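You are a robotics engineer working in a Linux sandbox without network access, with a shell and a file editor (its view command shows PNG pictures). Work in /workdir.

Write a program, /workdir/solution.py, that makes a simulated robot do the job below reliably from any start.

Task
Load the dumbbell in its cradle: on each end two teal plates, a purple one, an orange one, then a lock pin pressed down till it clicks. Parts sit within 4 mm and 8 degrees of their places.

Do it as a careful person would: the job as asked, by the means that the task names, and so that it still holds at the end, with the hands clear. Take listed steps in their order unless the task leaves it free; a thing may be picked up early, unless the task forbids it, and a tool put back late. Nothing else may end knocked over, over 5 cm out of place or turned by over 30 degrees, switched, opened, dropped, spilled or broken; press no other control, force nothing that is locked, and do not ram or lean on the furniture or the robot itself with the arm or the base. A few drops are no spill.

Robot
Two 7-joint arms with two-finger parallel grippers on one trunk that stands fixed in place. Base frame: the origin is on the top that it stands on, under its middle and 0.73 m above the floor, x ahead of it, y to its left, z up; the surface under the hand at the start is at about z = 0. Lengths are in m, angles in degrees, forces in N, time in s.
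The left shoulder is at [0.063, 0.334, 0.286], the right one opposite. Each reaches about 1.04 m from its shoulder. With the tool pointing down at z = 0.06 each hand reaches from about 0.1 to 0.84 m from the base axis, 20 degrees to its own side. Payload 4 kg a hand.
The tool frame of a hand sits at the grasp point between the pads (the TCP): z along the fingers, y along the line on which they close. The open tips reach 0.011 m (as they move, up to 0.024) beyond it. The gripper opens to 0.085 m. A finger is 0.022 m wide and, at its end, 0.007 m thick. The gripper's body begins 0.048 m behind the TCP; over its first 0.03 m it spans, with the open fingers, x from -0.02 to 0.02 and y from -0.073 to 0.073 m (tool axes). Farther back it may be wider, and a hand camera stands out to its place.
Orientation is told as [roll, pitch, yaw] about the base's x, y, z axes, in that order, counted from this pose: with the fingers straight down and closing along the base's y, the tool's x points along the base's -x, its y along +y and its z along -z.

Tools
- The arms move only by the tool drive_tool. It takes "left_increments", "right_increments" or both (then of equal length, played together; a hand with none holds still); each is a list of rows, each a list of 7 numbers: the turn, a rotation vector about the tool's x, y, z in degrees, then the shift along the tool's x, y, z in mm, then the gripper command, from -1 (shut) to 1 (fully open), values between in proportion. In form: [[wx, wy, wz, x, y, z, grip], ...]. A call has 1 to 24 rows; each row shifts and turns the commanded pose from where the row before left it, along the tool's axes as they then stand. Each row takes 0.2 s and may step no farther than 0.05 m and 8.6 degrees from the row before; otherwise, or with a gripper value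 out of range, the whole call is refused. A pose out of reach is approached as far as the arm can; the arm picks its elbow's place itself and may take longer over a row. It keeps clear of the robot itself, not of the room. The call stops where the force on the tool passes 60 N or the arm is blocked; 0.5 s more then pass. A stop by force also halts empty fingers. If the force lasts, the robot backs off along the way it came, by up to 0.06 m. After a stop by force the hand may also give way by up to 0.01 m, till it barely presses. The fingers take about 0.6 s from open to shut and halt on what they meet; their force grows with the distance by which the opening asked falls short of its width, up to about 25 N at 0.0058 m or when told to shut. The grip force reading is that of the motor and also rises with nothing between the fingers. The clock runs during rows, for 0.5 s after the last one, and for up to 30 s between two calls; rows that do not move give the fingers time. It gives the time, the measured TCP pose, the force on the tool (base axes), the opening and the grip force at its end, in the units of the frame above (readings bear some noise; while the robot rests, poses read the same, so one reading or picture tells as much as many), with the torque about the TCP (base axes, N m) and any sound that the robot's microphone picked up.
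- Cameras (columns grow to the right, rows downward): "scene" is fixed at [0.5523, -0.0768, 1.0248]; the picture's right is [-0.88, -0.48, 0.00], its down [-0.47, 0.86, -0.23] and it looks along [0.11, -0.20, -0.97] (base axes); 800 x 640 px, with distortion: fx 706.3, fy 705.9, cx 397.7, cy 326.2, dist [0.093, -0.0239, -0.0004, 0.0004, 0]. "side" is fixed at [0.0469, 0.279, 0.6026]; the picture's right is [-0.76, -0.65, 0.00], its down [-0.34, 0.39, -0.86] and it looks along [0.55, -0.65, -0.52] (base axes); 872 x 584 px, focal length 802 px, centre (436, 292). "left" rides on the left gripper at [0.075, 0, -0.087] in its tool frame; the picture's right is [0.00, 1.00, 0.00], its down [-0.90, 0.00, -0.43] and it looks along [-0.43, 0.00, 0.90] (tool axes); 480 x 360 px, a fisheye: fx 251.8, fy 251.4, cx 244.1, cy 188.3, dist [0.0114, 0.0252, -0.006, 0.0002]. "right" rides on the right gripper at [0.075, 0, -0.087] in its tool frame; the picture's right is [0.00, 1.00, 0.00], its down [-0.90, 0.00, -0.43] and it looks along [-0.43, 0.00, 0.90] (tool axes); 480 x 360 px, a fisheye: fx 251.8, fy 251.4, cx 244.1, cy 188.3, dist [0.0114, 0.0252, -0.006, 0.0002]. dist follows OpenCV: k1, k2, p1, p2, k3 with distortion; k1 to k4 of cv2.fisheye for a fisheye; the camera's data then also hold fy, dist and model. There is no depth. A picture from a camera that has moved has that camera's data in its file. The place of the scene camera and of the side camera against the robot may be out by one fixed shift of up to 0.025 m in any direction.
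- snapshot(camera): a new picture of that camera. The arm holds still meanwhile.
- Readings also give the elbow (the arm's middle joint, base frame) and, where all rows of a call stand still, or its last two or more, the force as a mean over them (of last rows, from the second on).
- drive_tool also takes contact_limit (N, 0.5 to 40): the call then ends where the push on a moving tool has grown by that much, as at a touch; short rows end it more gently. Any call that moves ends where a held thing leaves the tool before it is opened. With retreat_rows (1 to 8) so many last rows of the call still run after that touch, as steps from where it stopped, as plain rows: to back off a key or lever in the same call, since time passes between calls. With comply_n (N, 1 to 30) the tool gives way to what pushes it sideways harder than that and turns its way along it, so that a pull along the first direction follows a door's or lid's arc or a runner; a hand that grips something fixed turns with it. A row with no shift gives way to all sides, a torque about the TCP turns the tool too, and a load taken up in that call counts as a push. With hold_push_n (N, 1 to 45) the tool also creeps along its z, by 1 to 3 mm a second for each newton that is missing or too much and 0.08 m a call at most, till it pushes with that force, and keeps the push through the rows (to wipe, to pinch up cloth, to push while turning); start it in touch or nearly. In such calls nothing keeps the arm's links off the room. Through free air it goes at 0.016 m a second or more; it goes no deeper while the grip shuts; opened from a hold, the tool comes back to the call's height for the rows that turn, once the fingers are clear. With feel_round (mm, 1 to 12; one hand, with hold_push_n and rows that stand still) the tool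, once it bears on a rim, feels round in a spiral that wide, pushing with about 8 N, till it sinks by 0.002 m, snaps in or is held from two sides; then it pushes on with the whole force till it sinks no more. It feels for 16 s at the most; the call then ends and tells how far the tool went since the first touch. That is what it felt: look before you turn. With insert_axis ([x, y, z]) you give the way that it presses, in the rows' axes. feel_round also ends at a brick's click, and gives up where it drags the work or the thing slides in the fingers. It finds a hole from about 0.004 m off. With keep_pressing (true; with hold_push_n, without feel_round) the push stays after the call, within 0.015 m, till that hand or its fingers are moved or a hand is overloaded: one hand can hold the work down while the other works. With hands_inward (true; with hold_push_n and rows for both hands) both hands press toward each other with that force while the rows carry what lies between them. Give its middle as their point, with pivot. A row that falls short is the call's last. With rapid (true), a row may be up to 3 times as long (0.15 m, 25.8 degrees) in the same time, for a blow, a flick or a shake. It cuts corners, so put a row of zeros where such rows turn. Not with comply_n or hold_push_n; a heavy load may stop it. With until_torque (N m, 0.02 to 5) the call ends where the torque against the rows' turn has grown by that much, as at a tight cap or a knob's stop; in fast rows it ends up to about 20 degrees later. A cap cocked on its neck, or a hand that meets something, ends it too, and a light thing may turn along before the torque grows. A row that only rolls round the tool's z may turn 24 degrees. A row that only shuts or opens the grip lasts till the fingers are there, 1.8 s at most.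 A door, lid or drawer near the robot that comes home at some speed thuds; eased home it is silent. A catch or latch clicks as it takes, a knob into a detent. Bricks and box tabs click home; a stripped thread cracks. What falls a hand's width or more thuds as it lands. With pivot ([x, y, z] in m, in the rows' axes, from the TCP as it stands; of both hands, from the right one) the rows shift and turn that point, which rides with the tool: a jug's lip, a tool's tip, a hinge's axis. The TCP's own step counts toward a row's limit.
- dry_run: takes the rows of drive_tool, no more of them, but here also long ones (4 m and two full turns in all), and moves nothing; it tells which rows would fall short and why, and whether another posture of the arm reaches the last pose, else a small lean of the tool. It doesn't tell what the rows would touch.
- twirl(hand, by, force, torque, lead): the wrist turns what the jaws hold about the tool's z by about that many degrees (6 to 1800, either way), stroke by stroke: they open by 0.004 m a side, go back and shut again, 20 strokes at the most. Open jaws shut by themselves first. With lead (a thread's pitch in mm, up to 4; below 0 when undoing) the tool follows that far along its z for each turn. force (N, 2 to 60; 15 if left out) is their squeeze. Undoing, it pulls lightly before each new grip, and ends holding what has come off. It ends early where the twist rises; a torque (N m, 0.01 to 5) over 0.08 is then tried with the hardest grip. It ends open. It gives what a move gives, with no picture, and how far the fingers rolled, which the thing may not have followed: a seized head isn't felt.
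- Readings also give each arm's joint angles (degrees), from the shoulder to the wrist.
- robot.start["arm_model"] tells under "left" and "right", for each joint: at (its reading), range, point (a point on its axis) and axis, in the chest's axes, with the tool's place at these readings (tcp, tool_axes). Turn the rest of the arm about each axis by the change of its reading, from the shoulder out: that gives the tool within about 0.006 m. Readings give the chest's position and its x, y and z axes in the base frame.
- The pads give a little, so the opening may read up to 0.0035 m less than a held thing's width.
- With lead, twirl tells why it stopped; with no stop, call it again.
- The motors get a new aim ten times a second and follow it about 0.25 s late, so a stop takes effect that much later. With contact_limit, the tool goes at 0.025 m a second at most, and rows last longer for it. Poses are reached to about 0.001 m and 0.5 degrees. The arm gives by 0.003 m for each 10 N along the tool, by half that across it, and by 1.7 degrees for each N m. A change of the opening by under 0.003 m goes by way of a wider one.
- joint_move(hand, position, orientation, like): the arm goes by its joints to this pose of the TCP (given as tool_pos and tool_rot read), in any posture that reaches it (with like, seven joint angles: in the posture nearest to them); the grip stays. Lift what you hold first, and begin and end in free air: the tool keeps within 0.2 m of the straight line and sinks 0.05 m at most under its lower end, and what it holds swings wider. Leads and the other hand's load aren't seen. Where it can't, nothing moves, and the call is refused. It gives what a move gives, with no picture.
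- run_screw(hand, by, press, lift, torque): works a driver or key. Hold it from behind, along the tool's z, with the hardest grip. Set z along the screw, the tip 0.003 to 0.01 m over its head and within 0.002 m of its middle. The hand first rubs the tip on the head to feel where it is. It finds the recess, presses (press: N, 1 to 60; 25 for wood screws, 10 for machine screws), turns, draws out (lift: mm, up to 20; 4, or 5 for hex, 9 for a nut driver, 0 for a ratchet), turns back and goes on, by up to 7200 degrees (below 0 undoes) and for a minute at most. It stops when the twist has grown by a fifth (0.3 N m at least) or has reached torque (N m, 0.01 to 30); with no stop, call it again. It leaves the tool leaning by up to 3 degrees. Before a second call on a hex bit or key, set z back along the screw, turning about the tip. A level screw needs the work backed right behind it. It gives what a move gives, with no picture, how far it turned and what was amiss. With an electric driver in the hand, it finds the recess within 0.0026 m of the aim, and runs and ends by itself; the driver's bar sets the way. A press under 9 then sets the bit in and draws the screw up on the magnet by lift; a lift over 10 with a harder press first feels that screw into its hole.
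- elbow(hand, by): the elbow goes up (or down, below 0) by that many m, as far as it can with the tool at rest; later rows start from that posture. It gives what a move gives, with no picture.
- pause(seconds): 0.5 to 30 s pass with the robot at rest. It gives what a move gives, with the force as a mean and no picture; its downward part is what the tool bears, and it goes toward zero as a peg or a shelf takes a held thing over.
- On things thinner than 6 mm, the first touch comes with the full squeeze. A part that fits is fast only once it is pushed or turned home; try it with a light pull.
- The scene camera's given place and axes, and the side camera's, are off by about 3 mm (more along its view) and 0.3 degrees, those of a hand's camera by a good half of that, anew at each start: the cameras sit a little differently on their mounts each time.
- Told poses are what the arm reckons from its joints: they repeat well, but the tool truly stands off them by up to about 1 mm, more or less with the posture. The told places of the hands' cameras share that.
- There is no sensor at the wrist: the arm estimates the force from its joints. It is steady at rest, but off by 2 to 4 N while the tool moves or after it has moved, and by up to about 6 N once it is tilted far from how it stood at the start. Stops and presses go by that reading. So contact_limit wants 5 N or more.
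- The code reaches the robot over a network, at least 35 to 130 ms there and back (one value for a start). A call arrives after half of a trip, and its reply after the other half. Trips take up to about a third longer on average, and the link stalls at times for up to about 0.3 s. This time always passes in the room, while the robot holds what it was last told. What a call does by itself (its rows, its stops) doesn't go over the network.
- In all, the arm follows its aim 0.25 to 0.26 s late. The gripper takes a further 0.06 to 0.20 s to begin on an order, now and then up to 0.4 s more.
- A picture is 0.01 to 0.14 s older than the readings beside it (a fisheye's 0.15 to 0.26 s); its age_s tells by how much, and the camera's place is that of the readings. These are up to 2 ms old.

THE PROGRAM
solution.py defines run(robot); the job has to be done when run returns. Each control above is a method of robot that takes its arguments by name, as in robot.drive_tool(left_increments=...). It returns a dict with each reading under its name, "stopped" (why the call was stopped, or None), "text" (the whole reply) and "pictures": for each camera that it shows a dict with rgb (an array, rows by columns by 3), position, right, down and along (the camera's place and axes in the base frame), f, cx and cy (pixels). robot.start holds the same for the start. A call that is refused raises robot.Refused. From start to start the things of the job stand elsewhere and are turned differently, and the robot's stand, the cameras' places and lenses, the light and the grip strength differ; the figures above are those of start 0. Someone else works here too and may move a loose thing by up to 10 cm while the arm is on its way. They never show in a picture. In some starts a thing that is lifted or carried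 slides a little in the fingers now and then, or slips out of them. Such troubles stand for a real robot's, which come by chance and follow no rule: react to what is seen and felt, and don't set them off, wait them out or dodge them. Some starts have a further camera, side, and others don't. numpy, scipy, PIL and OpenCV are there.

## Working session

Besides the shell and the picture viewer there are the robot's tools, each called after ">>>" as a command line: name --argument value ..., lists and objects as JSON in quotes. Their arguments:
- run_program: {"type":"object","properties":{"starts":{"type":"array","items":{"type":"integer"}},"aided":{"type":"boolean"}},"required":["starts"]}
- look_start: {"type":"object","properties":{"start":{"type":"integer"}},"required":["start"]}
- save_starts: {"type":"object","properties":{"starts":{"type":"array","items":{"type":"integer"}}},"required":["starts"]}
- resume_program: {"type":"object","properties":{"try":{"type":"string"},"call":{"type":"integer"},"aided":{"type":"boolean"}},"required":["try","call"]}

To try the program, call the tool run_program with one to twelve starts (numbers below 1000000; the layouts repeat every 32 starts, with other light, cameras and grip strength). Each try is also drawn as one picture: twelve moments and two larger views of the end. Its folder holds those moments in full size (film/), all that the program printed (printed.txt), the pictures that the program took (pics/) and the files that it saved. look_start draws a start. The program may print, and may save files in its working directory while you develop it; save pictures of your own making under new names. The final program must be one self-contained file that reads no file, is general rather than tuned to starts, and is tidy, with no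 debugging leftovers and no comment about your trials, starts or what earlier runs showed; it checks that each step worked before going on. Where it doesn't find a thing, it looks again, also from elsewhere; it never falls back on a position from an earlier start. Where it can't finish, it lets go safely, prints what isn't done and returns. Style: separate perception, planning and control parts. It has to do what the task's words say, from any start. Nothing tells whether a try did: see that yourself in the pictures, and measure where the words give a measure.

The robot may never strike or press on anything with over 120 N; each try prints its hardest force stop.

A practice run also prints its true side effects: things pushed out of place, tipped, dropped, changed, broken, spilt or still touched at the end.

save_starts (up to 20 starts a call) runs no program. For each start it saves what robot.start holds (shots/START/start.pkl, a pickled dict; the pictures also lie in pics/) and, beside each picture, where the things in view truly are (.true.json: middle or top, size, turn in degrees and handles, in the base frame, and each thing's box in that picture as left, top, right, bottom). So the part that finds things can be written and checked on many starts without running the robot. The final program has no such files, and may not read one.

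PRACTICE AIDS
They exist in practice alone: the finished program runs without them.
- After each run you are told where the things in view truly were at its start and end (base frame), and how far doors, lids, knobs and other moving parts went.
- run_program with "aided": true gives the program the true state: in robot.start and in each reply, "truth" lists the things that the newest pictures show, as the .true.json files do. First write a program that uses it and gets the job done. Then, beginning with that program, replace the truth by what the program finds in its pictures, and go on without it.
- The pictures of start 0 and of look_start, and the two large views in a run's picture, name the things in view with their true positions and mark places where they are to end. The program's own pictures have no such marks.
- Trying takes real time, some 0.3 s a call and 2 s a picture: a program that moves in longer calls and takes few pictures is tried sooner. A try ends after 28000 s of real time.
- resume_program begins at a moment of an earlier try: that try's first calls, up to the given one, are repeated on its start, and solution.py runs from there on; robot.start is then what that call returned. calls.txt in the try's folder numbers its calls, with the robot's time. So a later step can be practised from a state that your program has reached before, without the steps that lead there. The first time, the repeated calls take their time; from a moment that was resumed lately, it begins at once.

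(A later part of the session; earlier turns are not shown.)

```bash
cd /workdir; for s in 1 2 4 10 12 13 16; do echo "== $s"; grep -h "TRIAL\|Error\|>> Set" runs/021_start$s/log.txt | cut -c1-160; done
```

```text
== 1
TRIAL lean 48 h 4.5 noplan
TRIAL lean 0 h 1.5 noplan
TRIAL lean 24 h 4.5 noplan
TRIAL carry FAIL the fingers did not close on the teal plate flat
TRIAL lean 0 h 4.5 noplan
TRIAL lean 24 h 1.5 noplan
TRIAL lean 48 h 4.5 noplan
TRIAL lean 0 h 1.5 noplan
TRIAL lean 24 h 4.5 noplan
TRIAL lean 48 h 1.5 noplan
TRIAL lean 0 h 4.5 noplan
TRIAL lean 24 h 1.5 noplan
TRIAL lean 48 h 4.5 noplan
TRIAL lean 0 h 1.5 noplan
== 2
TRIAL lean 0 h 1.5 FAIL the fingers did not close on the teal plate flat
TRIAL lean 24 h 4.5 FAIL the fingers did not close on the teal plate flat
TRIAL lean 48 h 1.5 FAIL the fingers did not close on the teal plate flat
TRIAL carry FAIL the fingers did not close on the teal plate flat
TRIAL lean 24 h 1.5 FAIL the fingers did not close on the teal plate flat
TRIAL lean 48 h 4.5 FAIL the fingers did not close on the teal plate flat
TRIAL lean 0 h 1.5 FAIL the fingers did not close on the teal plate flat
TRIAL lean 24 h 4.5 FAIL the fingers did not close on the teal plate flat
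TRIAL lean 48 h 1.5 FAIL the fingers did not close on the teal plate flat
TRIAL lean 0 h 4.5 FAIL the fingers did not close on the teal plate flat
TRIAL lean 24 h 1.5 noplan
TRIAL lean 48 h 4.5 noplan
TRIAL lean 0 h 1.5 noplan
TRIAL lean 24 h 4.5 noplan
== 4
TRIAL lean 0 h 1.5 FAIL the fingers did not close on the teal plate flat
TRIAL lean 24 h 4.5 FAIL the teal plate is not where it should be flat
TRIAL lean 48 h 1.5 FAIL the fingers did not close on the teal plate flat
TRIAL carry FAIL the fingers did not close on the teal plate flat
TRIAL lean 24 h 1.5 noplan
TRIAL lean 48 h 4.5 noplan
TRIAL lean 0 h 1.5 noplan
TRIAL lean 24 h 4.5 noplan
TRIAL lean 48 h 1.5 noplan
TRIAL lean 0 h 4.5 noplan
TRIAL lean 24 h 1.5 noplan
TRIAL lean 48 h 4.5 noplan
TRIAL lean 0 h 1.5 noplan
TRIAL lean 24 h 4.5 noplan
== 10
TRIAL lean 0 h 1.5 FAIL the fingers did not close on the teal plate flat
TRIAL lean 24 h 4.5 noplan
TRIAL lean 48 h 1.5 noplan
TRIAL carry FAIL the fingers did not close on the teal plate flat
TRIAL lean 24 h 1.5 noplan
TRIAL lean 48 h 4.5 noplan
TRIAL lean 0 h 1.5 noplan
TRIAL lean 24 h 4.5 noplan
TRIAL lean 48 h 1.5 noplan
TRIAL lean 0 h 4.5 noplan
TRIAL lean 24 h 1.5 noplan
TRIAL lean 48 h 4.5 noplan
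TRIAL lean 0 h 1.5 noplan
TRIAL lean 24 h 4.5 noplan
== 12
TRIAL lean 48 h 1.5 noplan
TRIAL lean 0 h 4.5 noplan
TRIAL lean 24 h 1.5 noplan
TRIAL carry FAIL the fingers did not close on the teal plate flat
TRIAL lean 0 h 1.5 noplan
TRIAL lean 24 h 4.5 noplan
TRIAL lean 48 h 1.5 noplan
TRIAL lean 0 h 4.5 noplan
TRIAL lean 24 h 1.5 noplan
TRIAL lean 48 h 4.5 noplan
TRIAL lean 0 h 1.5 noplan
TRIAL lean 24 h 4.5 noplan
TRIAL lean 48 h 1.5 noplan
TRIAL lean 0 h 4.5 noplan
== 13
TRIAL lean 48 h 4.5 noplan
TRIAL lean 0 h 1.5 noplan
TRIAL lean 24 h 4.5 noplan
TRIAL carry FAIL the fingers did not close on the teal plate flat
TRIAL lean 0 h 4.5 noplan
TRIAL lean 24 h 1.5 noplan
TRIAL lean 48 h 4.5 noplan
TRIAL lean 0 h 1.5 noplan
TRIAL lean 24 h 4.5 noplan
TRIAL lean 48 h 1.5 noplan
TRIAL lean 0 h 4.5 noplan
TRIAL lean 24 h 1.5 noplan
TRIAL lean 48 h 4.5 noplan
TRIAL lean 0 h 1.5 noplan
== 16
TRIAL lean 24 h 1.5 noplan
TRIAL lean 48 h 4.5 noplan
TRIAL lean 0 h 1.5 noplan
TRIAL carry FAIL the fingers did not close on the teal plate flat
TRIAL lean 48 h 1.5 noplan
TRIAL lean 0 h 4.5 noplan
TRIAL lean 24 h 1.5 noplan
TRIAL lean 48 h 4.5 noplan
TRIAL lean 0 h 1.5 noplan
TRIAL lean 24 h 4.5 noplan
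TRIAL lean 48 h 1.5 noplan
TRIAL lean 0 h 4.5 noplan
TRIAL lean 24 h 1.5 noplan
TRIAL lean 48 h 4.5 noplan
```

```bash
cd /workdir; n=$(grep -n "STEP Upend" runs/021_start1/log.txt | head -1 | cut -d: -f1); sed -n "$((n-2)),$((n+22))p" runs/021_start1/log.txt | sed -E "s/q \[[^]]*\]//" | cut -c1-330; echo; n=$(grep -n "STEP Upend" runs/021_start10/log.txt | head -1 | cut -d: -f1); sed -n "$((n-2)),$((n+22))p" runs/021_start10/log.txt | sed -E "s/q \[[^]]*\]//" | cut -c1-330
```

```text
  [54] shot 11 right
LOCATED [326.0, -459.0, 6.0] 0
STEP Upend teal [326.0, -459.0, 6.0]  cpu 16
  [55] drive 7  t 100.4 [344.6, -426.5, 191.0] [0.4, 0.0, -119.9] F [0.4, 1.6, 0.6] gap 85.1 0.0  
  [56] drive 7  t 102.4 [344.7, -426.8, 83.4] [0.2, 0.0, -120.1] F [1.0, 0.2, -0.6] gap 85.1 0.0  
  [57] shot 12 right
    confirm teal True a1.00/125 moved [-0.0, 1.1, 0.0] 0.0deg err [-0.0, 1.1, 0.0] tilt 0
  [58] drive 15 {'contact_limit': 10} t 106.2 [344.7, -425.2, 12.6] [0.2, 0.0, -120.1] F [-0.6, 2.1, 1.3] gap 85.1 0.0  
    feel short -0.7
  [59] drive 6 {'contact_limit': 10} t 108.0 [338.8, -435.5, 12.4] [0.2, 0.0, -120.1] F [0.1, 1.1, 0.8] gap 85.1 0.1  
    feel short 0.3
  [60] drive 1  t 109.1 [340.1, -434.8, 23.4] [0.0, 0.1, -120.2] F [0.0, 0.1, 5.0] gap 32.8 9.5  stops so far: 1, the hardest at 60 N stopped in row 1 (right hand): the force on the tool passed its limit at 60 N (the readings are from after the stop); the commanded pose is now the measured one {'stops so far': '1, the hardest at
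  [61] drive 1  t 111.1 [339.5, -434.0, 23.4] [0.3, 0.1, -120.2] F [0.3, 0.7, 0.3] gap 85.1 0.1  stops so far: 1, the hardest at 60 N {'stops so far': '1, the hardest at 60 N'}
  [62] drive 1  t 111.9 [339.5, -434.0, 23.4] [0.4, 0.1, -120.2] F [0.3, 0.8, 0.2] gap 85.1 0.1  stops so far: 1, the hardest at 60 N {'stops so far': '1, the hardest at 60 N'}
  [63] drive 7  t 113.9 [339.2, -434.6, 80.6] [-0.1, 0.3, -120.2] F [0.3, 0.7, 0.5] gap 85.1 0.1  stops so far: 1, the hardest at 60 N {'stops so far': '1, the hardest at 60 N'}
  [64] drive 4  t 115.3 [338.8, -435.0, 189.2] [0.0, 0.3, -120.2] F [-0.8, 0.7, 0.0] gap 85.1 0.2  stops so far: 1, the hardest at 60 N {'stops so far': '1, the hardest at 60 N'}
  [65] drive 7  t 117.3 [328.4, -457.0, 188.9] [-0.1, 15.3, -159.8] F [1.0, 1.4, -1.2] gap 85.1 0.0  stops so far: 1, the hardest at 60 N {'stops so far': '1, the hardest at 60 N'}
  [66] drive 4  t 118.7 [328.5, -456.9, 188.7] [-0.1, 15.3, -159.6] F [0.8, 0.6, -1.6] gap 85.1 0.1  stops so far: 1, the hardest at 60 N {'stops so far': '1, the hardest at 60 N'}
  [67] shot 13 right
LOCATED [311.0, -482.0, 6.0] 0
TRIAL lean 0 h 1.5 FAIL the fingers did not close on the teal plate flat
TRIAL lean 24 h 4.5 noplan
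TRIAL lean 48 h 1.5 noplan
STEP Transfer teal [311.0, -482.0, 6.0] -> bench y195 l0|y180 l0 short 0 cost 12.0 cpu 17
  [68] drive 3  t 121.2 [346.9, -472.4, 188.6] [0.1, 0.2, -164.8] F [0.4, 0.5, 0.0] gap 85.1 0.1  stops so far: 1, the hardest at 60 N {'stops so far': '1, the hardest at 60 N'}sed: invalid option -- '2'
Usage: sed [OPTION]... {script-only-if-no-other-script} [input-file]...

  -n, --quiet, --silent
                 suppress automatic printing of pattern space
      --debug
                 annotate program execution
  -e script, --expression=script
                 add the script to the commands to be executed
  -f script-file, --file=script-file
                 add the contents of script-file to the commands to be executed
  --follow-symlinks
                 follow symlinks when processing in place
  -i[SUFFIX], --in-place[=SUFFIX]
                 edit files in place (makes backup if SUFFIX supplied)
  -l N, --line-length=N
                 specify the desired line-wrap length for the 'l' command
  --posix
                 disable all GNU extensions.
  -E, -r, --regexp-extended
                 use extended regular expressions in the script
                 (for portability use POSIX -E).
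  -s, --separate
                 consider files as separate rather than as a single,
                 continuous long stream.
      --sandbox
                 operate in sandbox mode (disable e/r/w commands).
  -u, --unbuffered
                 load minimal amounts of data from the input files and flush
                 the output buffers more often
  -z, --null-data
                 separate lines by NUL characters
      --help     display this help and exit
      --version  output version information and exit

If no -e, --expression, -f, or --file option is given, then the first
non-option argument is taken as the sed script to interpret.  All
remaining arguments are names of input files; if no input files are
specified, then the standard input is read.

GNU sed home page: <https://www.gnu.org/software/sed/>.
General help using GNU software: <https://www.gnu.org/gethelp/>.
```

```bash
cd /workdir; grep -A1 "feel short" runs/021_start2/log.txt | grep "drive 1 " | sed -E "s/.*gap/gap/; s/ q .*//" | tr '\n' ';'; echo; grep -n "STEP\|>>\|SURVEY" runs/021_start17/log.txt | sed -E 's/cradle \[.*(pin \[.*pin \[.*)/... \1/' | cut -c1-220 | tail -52
```

```text
gap 11.6 35.4;gap 18.4 0.0;gap 0.0 25.1;gap 0.4 4.4;gap 0.0 25.5;gap 30.0 5.8;gap 0.0 27.1;gap 0.0 27.9;gap 0.0 25.6;gap 35.5 9.4;gap 0.0 3.5;gap 8.0 5.4;gap 0.0 28.1;
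196:STEP Transfer teal [301.2, -234.4, 54.5] -> bar y266 l20|y270 l0 short 21 cost 0.0 cpu 22
223:STEP Stroke teal [447.5, -415.7, 58.0]  cpu 23
235:STEP Haul rack [750.4, -229.9, -0.0]  cpu 26
250:STEP Transfer teal [801.7, -213.5, 54.5] -> bar y287 l11|y270 l0 short 21 cost 2.5 cpu 26
278:STEP Stroke teal [634.5, -415.8, 58.0]  cpu 27
290:STEP Transfer purple [347.0, -240.0, 44.6] -> bar y264 l10|y270 l0 short 21 cost 0.0 cpu 27
317:STEP Stroke purple [437.0, -415.6, 58.0]  cpu 28
329:STEP Transfer purple [715.9, -239.6, 44.6] -> bar y288 l0|y270 l0 short 22 cost 0.0 cpu 28
355:STEP Stroke purple [643.5, -415.8, 58.0]  cpu 29
367:STEP Transfer orange [256.4, -230.2, 37.6] -> bar y265 l30|y270 l0 short 20 cost 0.0 cpu 29
393:STEP Stroke orange [429.3, -415.5, 58.0]  cpu 30
405:STEP Transfer orange [756.1, -227.6, 37.5] -> bar y296 l10|y270 l0 short 21 cost 0.0 cpu 30
433:STEP Stroke orange [652.5, -415.8, 58.0]  cpu 31
445:STEP Transfer pin [736.9, -375.8, 9.0] -> rack y270 l30|y279 l60 short 14 cost 0.0 cpu 32
472:STEP Transfer pin [636.3, -285.6, 46.1] -> bar y249 l0|y195 l0 short 3 cost 0.5 cpu 34
500:>> Setback: the pin is not where it should be.
534:SURVEY missing [] ... pin [437, -244, 46] ax[-0.0, 0.0, -1.0] | pin [433, -416, 77] ax[-0.0, 0.0, -1.0] cpu 37
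535:STEP Stroke pin [433.2, -415.6, 77.4]  cpu 37
540:>> Setback: the fingers met something on their way down.
573:SURVEY missing ['pin'] cradle [540, -416, 0]  | rack [717, -247, 0]  | rack [346, -237, 0]  | teal [467, -416, 58]  | teal [600, -416, 58]  | teal [479, -416, 58]  | teal [611, -416, 58]  | purple [622, -416, 58]  | 
599:SURVEY missing ['pin'] cradle [540, -416, 0]  | rack [717, -247, 0]  | rack [347, -238, 0]  | teal [467, -416, 58]  | teal [599, -416, 58]  | teal [479, -416, 58]  | teal [611, -416, 58]  | purple [621, -416, 58]  | 
630:SURVEY missing ['pin'] cradle [540, -416, 0]  | rack [716, -247, 0]  | rack [346, -237, 0]  | teal [467, -416, 58]  | teal [599, -416, 58]  | teal [479, -416, 58]  | teal [611, -416, 58]  | purple [621, -416, 58]  | 
662:SURVEY missing ['pin'] cradle [540, -416, 0]  | rack [716, -246, 0]  | rack [347, -237, 0]  | teal [467, -416, 58]  | teal [599, -416, 58]  | teal [479, -416, 58]  | teal [611, -416, 58]  | purple [621, -416, 58]  | 
663:STEP Haul rack [716.5, -246.4, -0.0]  cpu 52
677:STEP Transfer pin [436.3, -244.9, 46.0] -> bar y265 l7|y195 l7 short 0 cost 0.5 cpu 53
689:>> Setback: the pin is not in the fingers as it should be.
722:SURVEY missing ['pin'] cradle [540, -416, 0]  | rack [750, -229, 0]  | rack [347, -237, 0]  | teal [467, -416, 58]  | teal [599, -416, 58]  | teal [479, -416, 58]  | teal [611, -416, 58]  | purple [621, -416, 58]  | 
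745:SURVEY missing [] ... pin [436, -244, 46] ax[0.01, 0.01, -1.0] | pin [450, -249, 52] ax[-0.03, -0.12, 0.99] cpu 58
746:STEP Transfer pin [436.5, -243.7, 46.0] -> bar y160 l7|y195 l7 short 0 cost 0.5 cpu 63
773:STEP Stroke pin [432.9, -415.9, 82.1]  cpu 72
786:STEP Transfer pin [448.3, -248.3, 51.7] -> bench y284 l34|y59 l56 short 4 cost 0.0 cpu 90
791:>> Setback: the pin is not where it should be.
826:SURVEY missing [] ... pin [433, -416, 77] ax[-0.0, -0.0, -1.0] | pin [425, -413, 90] ax[0.17, -0.1, -0.98] cpu 96
827:STEP Transfer pin [425.0, -412.5, 89.5] -> bar y165 l11|y195 l0 short 1 cost 1.5 cpu 96
832:>> Setback: the pin is not where it should be.
865:SURVEY missing [] ... pin [433, -416, 77] ax[0.0, -0.0, -1.0] | pin [431, -415, 90] ax[0.17, -0.1, -0.98] cpu 99
866:STEP Transfer pin [431.2, -415.1, 89.5] -> rack y31 l16|y266 l7 short 0 cost 0.5 cpu 100
876:>> Setback: the fingers did not close on the pin.
910:SURVEY missing ['pin'] cradle [540, -416, 0]  | rack [750, -229, 0]  | rack [347, -238, 0]  | teal [467, -416, 58]  | teal [600, -416, 58]  | teal [479, -416, 58]  | teal [611, -416, 58]  | purple [622, -416, 58]  | 
938:SURVEY missing ['pin'] cradle [540, -416, 0]  | rack [750, -229, 0]  | rack [347, -238, 0]  | teal [466, -415, 58]  | teal [599, -416, 58]  | teal [478, -415, 58]  | teal [611, -416, 58]  | purple [621, -416, 58]  | 
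969:SURVEY missing ['pin'] cradle [540, -416, 0]  | rack [750, -229, 0]  | rack [347, -237, 0]  | teal [467, -416, 58]  | teal [599, -416, 58]  | teal [479, -416, 58]  | teal [611, -416, 58]  | purple [621, -416, 58]  | 
999:SURVEY missing ['pin'] cradle [540, -416, 0]  | rack [750, -229, 0]  | rack [347, -237, 0]  | teal [467, -416, 58]  | teal [599, -416, 58]  | teal [479, -416, 58]  | teal [611, -416, 58]  | purple [621, -416, 58]  | 
1030:SURVEY missing ['pin'] cradle [540, -416, 0]  | rack [750, -229, 0]  | rack [347, -237, 0]  | teal [467, -416, 58]  | teal [599, -416, 58]  | teal [479, -416, 58]  | teal [611, -416, 58]  | purple [622, -416, 58]  |
1056:SURVEY missing ['pin'] cradle [540, -416, 0]  | rack [750, -229, 0]  | rack [347, -237, 0]  | teal [467, -416, 58]  | teal [599, -416, 58]  | teal [479, -416, 58]  | teal [611, -416, 58]  | purple [622, -416, 58]  |
1087:SURVEY missing ['pin'] cradle [540, -416, 0]  | rack [750, -229, 0]  | rack [347, -237, 0]  | teal [467, -416, 58]  | teal [599, -416, 58]  | teal [479, -416, 58]  | teal [611, -416, 58]  | purple [621, -416, 58]  |
1118:SURVEY missing ['pin'] cradle [540, -416, 0]  | rack [750, -229, 0]  | rack [347, -237, 0]  | teal [467, -416, 58]  | teal [599, -416, 58]  | teal [479, -416, 58]  | teal [611, -416, 58]  | purple [622, -416, 58]  |
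1149:SURVEY missing ['pin'] cradle [540, -416, 0]  | rack [750, -229, 0]  | rack [347, -237, 0]  | teal [467, -416, 58]  | teal [599, -416, 58]  | teal [479, -416, 58]  | teal [611, -416, 58]  | purple [621, -416, 58]  |
1173:SURVEY missing ['pin'] cradle [540, -416, 0]  | rack [750, -229, 0]  | rack [347, -237, 0]  | teal [467, -416, 58]  | teal [600, -416, 58]  | teal [479, -416, 58]  | teal [611, -416, 58]  | purple [622, -416, 58]  |
1204:SURVEY missing ['pin'] cradle [540, -416, 0]  | rack [750, -229, 0]  | rack [347, -237, 0]  | teal [467, -416, 58]  | teal [600, -416, 58]  | teal [479, -416, 58]  | teal [611, -416, 58]  | purple [622, -416, 58]  |
1234:SURVEY missing ['pin'] cradle [540, -416, 0]  | rack [750, -229, 0]  | rack [347, -237, 0]  | teal [467, -416, 58]  | teal [599, -416, 58]  | teal [479, -416, 58]  | teal [611, -416, 58]  | purple [621, -416, 58]  |
1238:>> Not done: the far end is not locked.
1239:>> real 1802 s, cpu 139 s
```

```bash
cd /workdir; grep -n "STEP\|>>\|SURVEY" runs/021_start18/log.txt | sed -E 's/cradle \[.*rack \[[^]]*\] +\| (teal.*) \| purple.*purple.*/... \1/' | cut -c1-200 | sed -n 1,34p
```

```text
28:SURVEY missing [] ... teal [280, -277, 54]  | teal [367, -253, 54]  | teal [683, -227, 55]  | teal [817, -232, 55] 
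31:STEP Transfer bar [531.2, -395.3, 28.0] -> bench y277 l4|y180 l1 short 0 cost 6.0 cpu 15
63:STEP Transfer bar [341.2, -398.3, 21.1] -> cradle y182 l5|y180 l6 short 0 cost 0.0 cpu 17
94:STEP Transfer teal [367.0, -253.1, 54.3] -> bar y285 l0|y270 l0 short 19 cost 0.0 cpu 19
120:STEP Stroke teal [463.6, -415.4, 58.0]  cpu 20
132:STEP Transfer teal [682.5, -227.0, 54.7] -> bar y268 l0|y270 l0 short 19 cost 0.0 cpu 20
159:STEP Stroke teal [623.1, -415.4, 58.0]  cpu 21
171:STEP Transfer teal [279.9, -277.4, 54.3] -> bar y106 l30|y270 l0 short 21 cost 0.0 cpu 22
201:>> Setback: the teal plate slipped out of the fingers.
240:SURVEY missing [] ... teal [482, -415, 58]  | teal [603, -415, 58]  | teal [817, -232, 55] 
241:STEP Haul rack [727.9, -228.7, 0.0]  cpu 33
255:STEP Transfer teal [800.7, -233.5, 54.9] -> bar y268 l11|y270 l0 short 21 cost 2.5 cpu 38
283:STEP Stroke teal [452.2, -415.5, 58.0]  cpu 41
295:STEP Transfer teal [372.1, -414.9, 5.8] -> bench y75 l0|y180 l0 short 0 cost 12.0 cpu 116
306:>> Setback: the fingers did not close on the teal plate.
309:>> Setback: the right arm fell short by 8 mm and 0 degrees.
349:SURVEY missing [] ... teal [482, -415, 58]  | teal [602, -415, 58]  | teal [470, -415, 58] 
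350:STEP Transfer teal [376.7, -387.5, 5.7] -> bench y270 l0|y180 l0 short 0 cost 12.0 cpu 198
361:>> Setback: the fingers did not close on the teal plate.
400:SURVEY missing [] ... teal [482, -415, 58]  | teal [603, -415, 58]  | teal [471, -415, 58] 
401:STEP Transfer teal [373.2, -408.3, 5.8] -> bench y45 l0|y180 l0 short 0 cost 12.0 cpu 288
413:>> Setback: the right arm was stopped: stopped in row 6 (right hand): the held thing left the tool; the commanded pose is now the measured one.
453:SURVEY missing [] ... teal [482, -415, 58]  | teal [603, -415, 58]  | teal [471, -415, 58] 
454:STEP Haul teal [379.6, -399.5, 5.8]  cpu 387
465:>> Setback: the fingers did not close on the teal plate.
504:SURVEY missing [] ... teal [482, -415, 58]  | teal [602, -415, 58]  | teal [471, -415, 58] 
505:STEP Haul teal [395.2, -373.5, 8.4]  cpu 489
555:SURVEY missing [] ... teal [482, -415, 58]  | teal [603, -415, 58]  | teal [470, -415, 58] 
556:STEP Transfer teal [388.1, -335.9, 5.8] -> bench y315 l0|y270 l0 short 0 cost 12.0 cpu 572
567:>> Setback: the fingers did not close on the teal plate.
608:SURVEY missing [] ... teal [482, -415, 58]  | teal [603, -415, 58]  | teal [470, -415, 58] 
609:STEP Transfer teal [371.0, -316.3, 5.8] -> bench y120 l0|y195 l0 short 0 cost 12.0 cpu 663
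623:>> Setback: the right arm was stopped: stopped in row 2 (right hand): the held thing left the tool; the commanded pose is now the measured one.
660:SURVEY missing [] ... teal [482, -415, 58]  | teal [603, -415, 58]  | teal [470, -415, 58] 
```

```bash
cd /workdir; wc -l src/*.py; ls runs | tail -30
```

```text
    13 src/00_head.py
   251 src/10_geometry.py
   154 src/20_shapes.py
   273 src/30_pictures.py
   170 src/40_search.py
   317 src/45_scene.py
    89 src/47_dumbbell.py
    93 src/50_reach.py
   264 src/52_grasps.py
   279 src/54_planner.py
   233 src/56_agenda.py
   118 src/60_arm.py
   230 src/70_skills.py
   118 src/80_job.py
  2602 total
018_start51
018_start53
018_start57
018_start61
018_start62
018_start63
020_start1
020_start10
020_start12
020_start13
020_start15
020_start16
020_start19
020_start2
020_start24
020_start26
020_start4
020_start6
021_start1
021_start10
021_start12
021_start13
021_start16
021_start17
021_start18
021_start2
021_start29
021_start4
021_start5
021_start8
```

```bash
cd /workdir; diff -ru v/src_ctx11_start src | head -500
```

```text
diff -ru v/src_ctx11_start/00_head.py src/00_head.py
--- v/src_ctx11_start/00_head.py	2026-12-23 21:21:17.422759432 +0000
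+++ src/00_head.py	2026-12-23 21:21:17.452460970 +0000
@@ -1,5 +1,6 @@
 """Loads the adjustable dumbbell: the bar into its cradle, four plates on each end, two lock pins."""
 
+import contextlib
 import dataclasses
 import functools
 import itertools
diff -ru v/src_ctx11_start/45_scene.py src/45_scene.py
--- v/src_ctx11_start/45_scene.py	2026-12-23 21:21:17.422813732 +0000
+++ src/45_scene.py	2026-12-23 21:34:23.436424862 +0000
@@ -83,6 +83,12 @@
     return angle_between(pin.axis, -Z) < 30
 
 
+def lies_flat(thing):
+    """Whether it is a plate with one face on the bench."""
+    return (thing.kind in PLATE_RADIUS and abs(thing.axis[2]) > 0.995
+            and thing.position[2] < PLATE_THICKNESS[thing.kind] / 2 + 2.5 * MM)
+
+
 def mated(first, second):
     """Whether one of the two passes through the other, or lies in its notches."""
     pair = {"plate" if thing.kind in PLATE_RADIUS else thing.kind: thing for thing in (first, second)}
@@ -96,6 +102,8 @@
     """The freedom of a thing whose height is known already."""
     if thing.kind in FURNITURE:
         return leeway([shift, shift, 0], [0, 0, angle])
+    if lies_flat(thing):
+        return leeway([shift, shift, 0], 0)
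     if thing.kind == "bar":
         return leeway([shift, shift, 0.3], [0, 0.3, angle], axes_along(thing.axis))
     return leeway([shift, shift, 0.3], [1, 1, angle])
@@ -226,6 +234,9 @@
         else:
             allowed = leeway(5, [0, 4, 4], frame[:3, :3]) if kind == "bar" else leeway(5, 12)
         fit([thing], views, [allowed], self.things)
+        if lies_flat(thing):
+            thing.frame = pose(np.r_[thing.position[:2], PLATE_THICKNESS[kind] / 2], axes_along(Z))
+            fit([thing], views, [usual_leeway(thing, 3, 0)], self.things)
         if kind == "rack":
             read_direction(thing, views)
         if kind == "cradle" and thing.axis[0] < 0:
diff -ru v/src_ctx11_start/52_grasps.py src/52_grasps.py
--- v/src_ctx11_start/52_grasps.py	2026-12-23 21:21:17.422850872 +0000
+++ src/52_grasps.py	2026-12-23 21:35:06.144701227 +0000
@@ -4,7 +4,10 @@
 
 FINGER_HALF_WIDTH = 11 * MM
 RELEASE_PLAY = 7 * MM
-BORE_DIP = 4 * MM                       # deeper in a bore, the slanted edges of a pad wedge the plate off it
+BORE_DIP = 5 * MM
+UPENDING_LEAN = 24
+CHORD_HEIGHT = 4.5 * MM
+CHORD_OFFSET = 14.5 * MM                # from the middle of the widest plate, where it fits between open pads
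 
 
 @dataclasses.dataclass(eq=False)
@@ -14,6 +17,10 @@
     width: float
     opening: float
     cost: float
+    sidestep: float = 0.0               # along the tool's x, to where the open hand comes down and leaves
+
+    def beside(self, tool):
+        return tool @ pose(self.sidestep * X)
 
     def holding(self, thing, tool):
         """The grasp for the thing as it now sits in the tool."""
@@ -86,13 +93,41 @@
                                   radius - inner, [((dip - half) / MM, 0, 12)], plate.axis * plate.axis[2])
 
 
+def chord_grasps(plate):
+    """Across a plate that is wider than the opening: the fingers slide onto it till their edges span the rim."""
+    radius, half = PLATE_RADIUS[plate.kind], PLATE_THICKNESS[plate.kind] / 2
+    width, down = 2 * np.sqrt(radius ** 2 - CHORD_OFFSET ** 2), -plate.axis * plate.axis[2]
+    seats = [((CHORD_OFFSET + FINGER_HALF_WIDTH) / MM, (half - CHORD_HEIGHT) / MM, 12)]
+    for spin in range(0, 360, 15):
+        closing = turn(plate.axis, spin) @ axes_along(plate.axis)[:, 1]
+        for grasp in list(pinches(plate, plate.position, closing, down, width, seats))[::2]:
+            outward = np.sign(grasp.stance[:3, 0] @ grasp.stance[:3, 3])
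+            yield dataclasses.replace(grasp, sidestep=outward * 12 * MM)
+
+
+def upending(plate, grasp):
+    """Frames of a flat plate, and of the tool in a chord grasp, as the plate is tipped up about its far edge.
+
+    The hand turns along at first; then it keeps its lean and the plate pivots between the pads.
+    """
+    start, middle = plate.frame @ grasp.stance, plate.position * [1, 1, 0]
+    way = unit(middle - start[:3, 3] * [1, 1, 0])
+    axis, foot = np.cross(Z, way), middle + (PLATE_RADIUS[plate.kind] - 0.5 * MM) * way
+    hinge = pose(middle - CHORD_OFFSET * way + CHORD_HEIGHT * Z)
+    for angle in range(0, 91, 6):
+        frame, tool, pivot = (turned(each, axis, angle, foot) for each in (plate.frame, start, hinge))
+        yield frame, turned(tool, axis, min(UPENDING_LEAN - angle, 0), pivot[:3, 3])
+
+
 def plate_grasps(plate):
     if abs(plate.axis[2]) < 0.85:
         yield from face_grasps(plate)
-    if abs(plate.axis[2]) > 0.5:
-        yield from bore_grasps(plate)
     if 2 * PLATE_RADIUS[plate.kind] < FULL_OPENING:
         yield from rim_grasps(plate)
+        if abs(plate.axis[2]) > 0.5:
+            yield from bore_grasps(plate)
+    elif abs(plate.axis[2]) > 0.5:
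+        yield from chord_grasps(plate)
 
 
 def bar_grasps(bar):
diff -ru v/src_ctx11_start/54_planner.py src/54_planner.py
--- v/src_ctx11_start/54_planner.py	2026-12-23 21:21:17.422891862 +0000
+++ src/54_planner.py	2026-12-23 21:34:23.435751282 +0000
@@ -5,6 +5,7 @@
 Placement = namedtuple("Placement", "berth seat short")
 Transfer = namedtuple("Transfer", "thing grasp placement")
 Haul = namedtuple("Haul", "thing grasp goal")
+Upend = namedtuple("Upend", "thing grasp")
 Poke = namedtuple("Poke", "thing start end")
 # A push from start to end, which should take the thing to its home. The arm gives, so it is aimed beyond.
 Stroke = namedtuple("Stroke", "thing home opening start end overruns force")
@@ -110,8 +111,9 @@
 
     def _can_grip(self, thing, grasp):
         tool = thing.frame @ grasp.stance
-        return (self._passes(grasp.width, tool, ignored=[thing]) and self._passes(grasp.opening, tool)
-                and self._passes(grasp.opening, tool, self.reach.backed(tool, HOVER)))
+        entry = grasp.beside(tool)
+        return (self._passes(grasp.width, tool, ignored=[thing]) and self._passes(grasp.opening, entry)
+                and self._passes(grasp.opening, entry, self.reach.backed(entry, HOVER)))
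 
     def is_grippable(self, thing):
         return any(self.can_grip(thing, grasp) for grasp in self.grasps(thing))
@@ -132,7 +134,8 @@
             return None
         for short in np.arange(0, berth.slack + MM / 2, MM):
             if self._passes(opening, tool(short), ignored=[thing]):
-                clear = self._passes(opening, tool(short), self.reach.backed(tool(short), RETREAT), ignored=[thing])
+                free = grasp.beside(tool(short))
+                clear = self._passes(opening, free, self.reach.backed(free, RETREAT), ignored=[thing])
                 return Placement(berth, seat, short) if clear else None
         return None
 
@@ -187,6 +190,16 @@
                 return Haul(thing, grasp, shifted(thing.frame, shift))
         return None
 
+    def upendings(self, plate):
+        """The ways to tip a flat plate up onto its rim, the easiest first; each with the plate as it then stands."""
+        ways = [(grasp, *zip(*upending(plate, grasp))) for grasp in self.grasps(plate) if grasp.sidestep]
+        ways.sort(key=lambda way: self.reach.effort(np.array(way[2])).max() + self.chance())
+        for grasp, frames, tools in ways:
+            free = grasp.beside(tools[-1])
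+            if (self.can_grip(plate, grasp) and self._sweeps(plate.shape.skin, frames[1:], 0, [plate, BENCH])
+                    and self._passes(FULL_OPENING, *tools, free, self.reach.backed(free, RETREAT), ignored=[plate])):
+                yield Upend(plate, grasp), plate.at(frames[-1])
+
     def poke(self, thing, shift):
         """Pushes a loose part along with the tips of the shut fingers."""
         way, fingers, points = unit(shift), gripper_shape(0).skin, thing.skin
diff -ru v/src_ctx11_start/56_agenda.py src/56_agenda.py
--- v/src_ctx11_start/56_agenda.py	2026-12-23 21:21:17.422930552 +0000
+++ src/56_agenda.py	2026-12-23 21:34:23.435876502 +0000
@@ -146,7 +146,10 @@
                 yield from self._fetching(planner, self.scene.rack_of(plate), plate, berth)
 
     def _standing_up(self, planner, plate, berth):
-        """A plate that fell badly is stood on its rim at a free spot, from where it can go to the berth."""
+        """A plate that fell badly is stood on its rim, there or at a free spot, so that it can go to the berth."""
+        for step, stood in planner.upendings(plate) if lies_flat(plate) else ():
+            if planner.supposing([plate], [stood]).transfer(stood, berth):
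+                yield step
         for spot in self._free_spots(plate, PLATE_RADIUS[plate.kind]):
             stood = [plate.at(pose(spot, turn(Z, yaw))) for yaw in range(0, 180, 30)]
             ways = [side * trial.axis for trial in stood for side in (1, -1)
diff -ru v/src_ctx11_start/60_arm.py src/60_arm.py
--- v/src_ctx11_start/60_arm.py	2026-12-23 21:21:17.422512372 +0000
+++ src/60_arm.py	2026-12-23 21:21:17.451392720 +0000
@@ -22,7 +22,7 @@
         self.camera = Camera()
         self.aim = self.tool
         self.opening = self.gap
-        self.cramped = False            # whether a move has fallen short in the present posture
+        self._fell_short = False
 
     def _read(self, name):
         return np.array(self.reply[f"{self.hand}_{name}"], float)
@@ -37,6 +37,11 @@
         return float(self._read("finger_gap"))
 
     @property
+    def cramped(self):
+        """Whether a move has fallen short in the present posture, or the shoulder has swung over."""
+        return self._fell_short or abs(self._read("joint angles")[0]) > 110
+
+    @property
     def heard_click(self):
         return any(sound in str(self.reply.get("heard")) for sound in ("snap", "click"))
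 
@@ -76,7 +81,7 @@
             raise Trouble(f"the {self.hand} arm was stopped: {stopped}")
         off, askew = separation(self.tool, self.aim)
         if off > 8 * MM or askew > 4:
-            self.aim, self.cramped = self.tool, True
+            self.aim, self._fell_short = self.tool, True
             raise Trouble(f"the {self.hand} arm fell short by {off / MM:.0f} mm and {askew:.0f} degrees")
 
     def feel(self, *waypoints, force, step=5 * MM):
@@ -94,7 +99,7 @@
         angles = Rotation.from_matrix(tool[:3, :3] @ DOWN).as_euler("xyz", degrees=True)
         self.reply = self.robot.joint_move(hand=self.hand, position=tool[:3, 3].tolist(),
                                            orientation=angles.tolist(), like=list(posture))
-        self.aim, self.cramped = self.tool, False
+        self.aim, self._fell_short = self.tool, False
 
     def raise_elbow(self):
         """Brings the elbow back up if it has swung aside."""
diff -ru v/src_ctx11_start/70_skills.py src/70_skills.py
--- v/src_ctx11_start/70_skills.py	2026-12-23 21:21:17.423003312 +0000
+++ src/70_skills.py	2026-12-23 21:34:23.436094162 +0000
@@ -18,7 +18,9 @@
         self.taken = None               # the thing in the fingers, its grasp and the frame that it came from
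 
     def perform(self, step):
-        {Transfer: self._transfer, Haul: self._haul, Poke: self._poke, Stroke: self._stroke}[type(step)](*step)
+        skills = {Transfer: self._transfer, Haul: self._haul, Upend: self._upend,
+                  Poke: self._poke, Stroke: self._stroke}
+        skills[type(step)](*step)
 
     # ---- getting about and looking
 
@@ -73,11 +75,13 @@
             raise Trouble("the fingers met something on their way down")
 
     def _take(self, thing, grasp):
-        self.travel(self.reach.backed(thing.frame @ grasp.stance, HOVER), grasp.opening)
+        self.travel(self.reach.backed(grasp.beside(thing.frame @ grasp.stance), HOVER), grasp.opening)
         self._check(thing, self.arm.look())
         if not self.agenda.planner(-MM).can_grip(thing, grasp):
             raise Trouble(f"the {name_of(thing)} lies too badly for this grip")
-        self._descend(thing.frame @ grasp.stance)
+        self._descend(grasp.beside(thing.frame @ grasp.stance))
+        if grasp.sidestep:
+            self.arm.feel(thing.frame @ grasp.stance, force=TOUCH_FORCE, step=2 * MM)
         self.arm.set_opening(0)
         if abs(self.arm.gap + MM - grasp.width) > 4 * MM:
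             self.arm.set_opening(grasp.opening)
@@ -86,9 +90,11 @@
     def _withdraw(self):
         self.arm.move(self.reach.backed(self.arm.aim, RETREAT), step=15 * MM, rest=STILL_ROWS)
 
-    def _let_go(self, opening):
+    def _let_go(self, opening, grasp=None):
         self.arm.set_opening(opening)
         self.taken = None
+        if grasp:
+            self.arm.move(grasp.beside(self.arm.aim), step=4 * MM)
         self._withdraw()
 
     def _grasp_as_seen(self, thing, grasp, view):
@@ -120,7 +126,7 @@
         self._follow(self.agenda.planner().carry(thing, held, self.arm.aim, placement, low=True), 0)
         berth, seat = placement.berth, placement.seat
         short = self._insert(thing, grasp, berth, seat)
-        self._let_go(grasp.width + RELEASE_PLAY)
+        self._let_go(grasp.width + RELEASE_PLAY, grasp)
         thing.frame = berth.resting(seat, short)
         if thing.kind == "bar":
             self.examine_bar(35)
@@ -164,6 +170,17 @@
         if short > 10 * MM:
             raise Trouble("the rack would not slide")
 
+    def _upend(self, plate, grasp):
+        self._take(plate, grasp)
+        frames, tools = zip(*upending(plate, grasp))
+        self.arm.feel(*tools[1:], force=HAUL_FORCE)
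+        stopped = self.arm.reply["stopped"]
+        self._let_go(FULL_OPENING, grasp)
+        if stopped:
+            raise Trouble(f"the {name_of(plate)} did not come up")
+        plate.frame = frames[-1]
+        self._check(plate, self.arm.look())
+
     def _poke(self, thing, start, end):
         self.travel(self.reach.backed(start, HOVER), 0)
         self._descend(start)
diff -ru v/src_ctx11_start/80_job.py src/80_job.py
--- v/src_ctx11_start/80_job.py	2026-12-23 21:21:17.423035092 +0000
+++ src/80_job.py	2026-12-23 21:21:17.452136700 +0000
@@ -33,9 +33,11 @@
 
     def _take_posture(self):
         """Lifts the hand and parks it with the elbow up and the wrist in the middle of its range."""
-        if self.arm.aim[2, 3] < SAFE_HEIGHT - 30 * MM:
-            lifted = shifted(self.arm.aim, (SAFE_HEIGHT - self.arm.aim[2, 3]) * Z)
+        lifted = shifted(self.arm.aim, max(SAFE_HEIGHT - self.arm.aim[2, 3], 0) * Z)
+        with contextlib.suppress(Trouble):
             self.arm.move(self.arm.reach.within(lifted))
+        if self.arm.tool[2, 3] < SAFE_HEIGHT - 60 * MM:
+            raise Trouble("the hand could not be lifted clear")
         self.arm.unwind(PARKING_POSES[0], PARKING_POSTURE)
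 
     def _sight_cradle(self):
@@ -74,6 +76,8 @@
         self._survey()
         surveys = 1
         while self.agenda.steps_taken < MOST_STEPS:
+            if self.arm.cramped:
+                self._take_posture()
             step = self.agenda.next_step()
             if step:
                 self.worker.perform(step)
```

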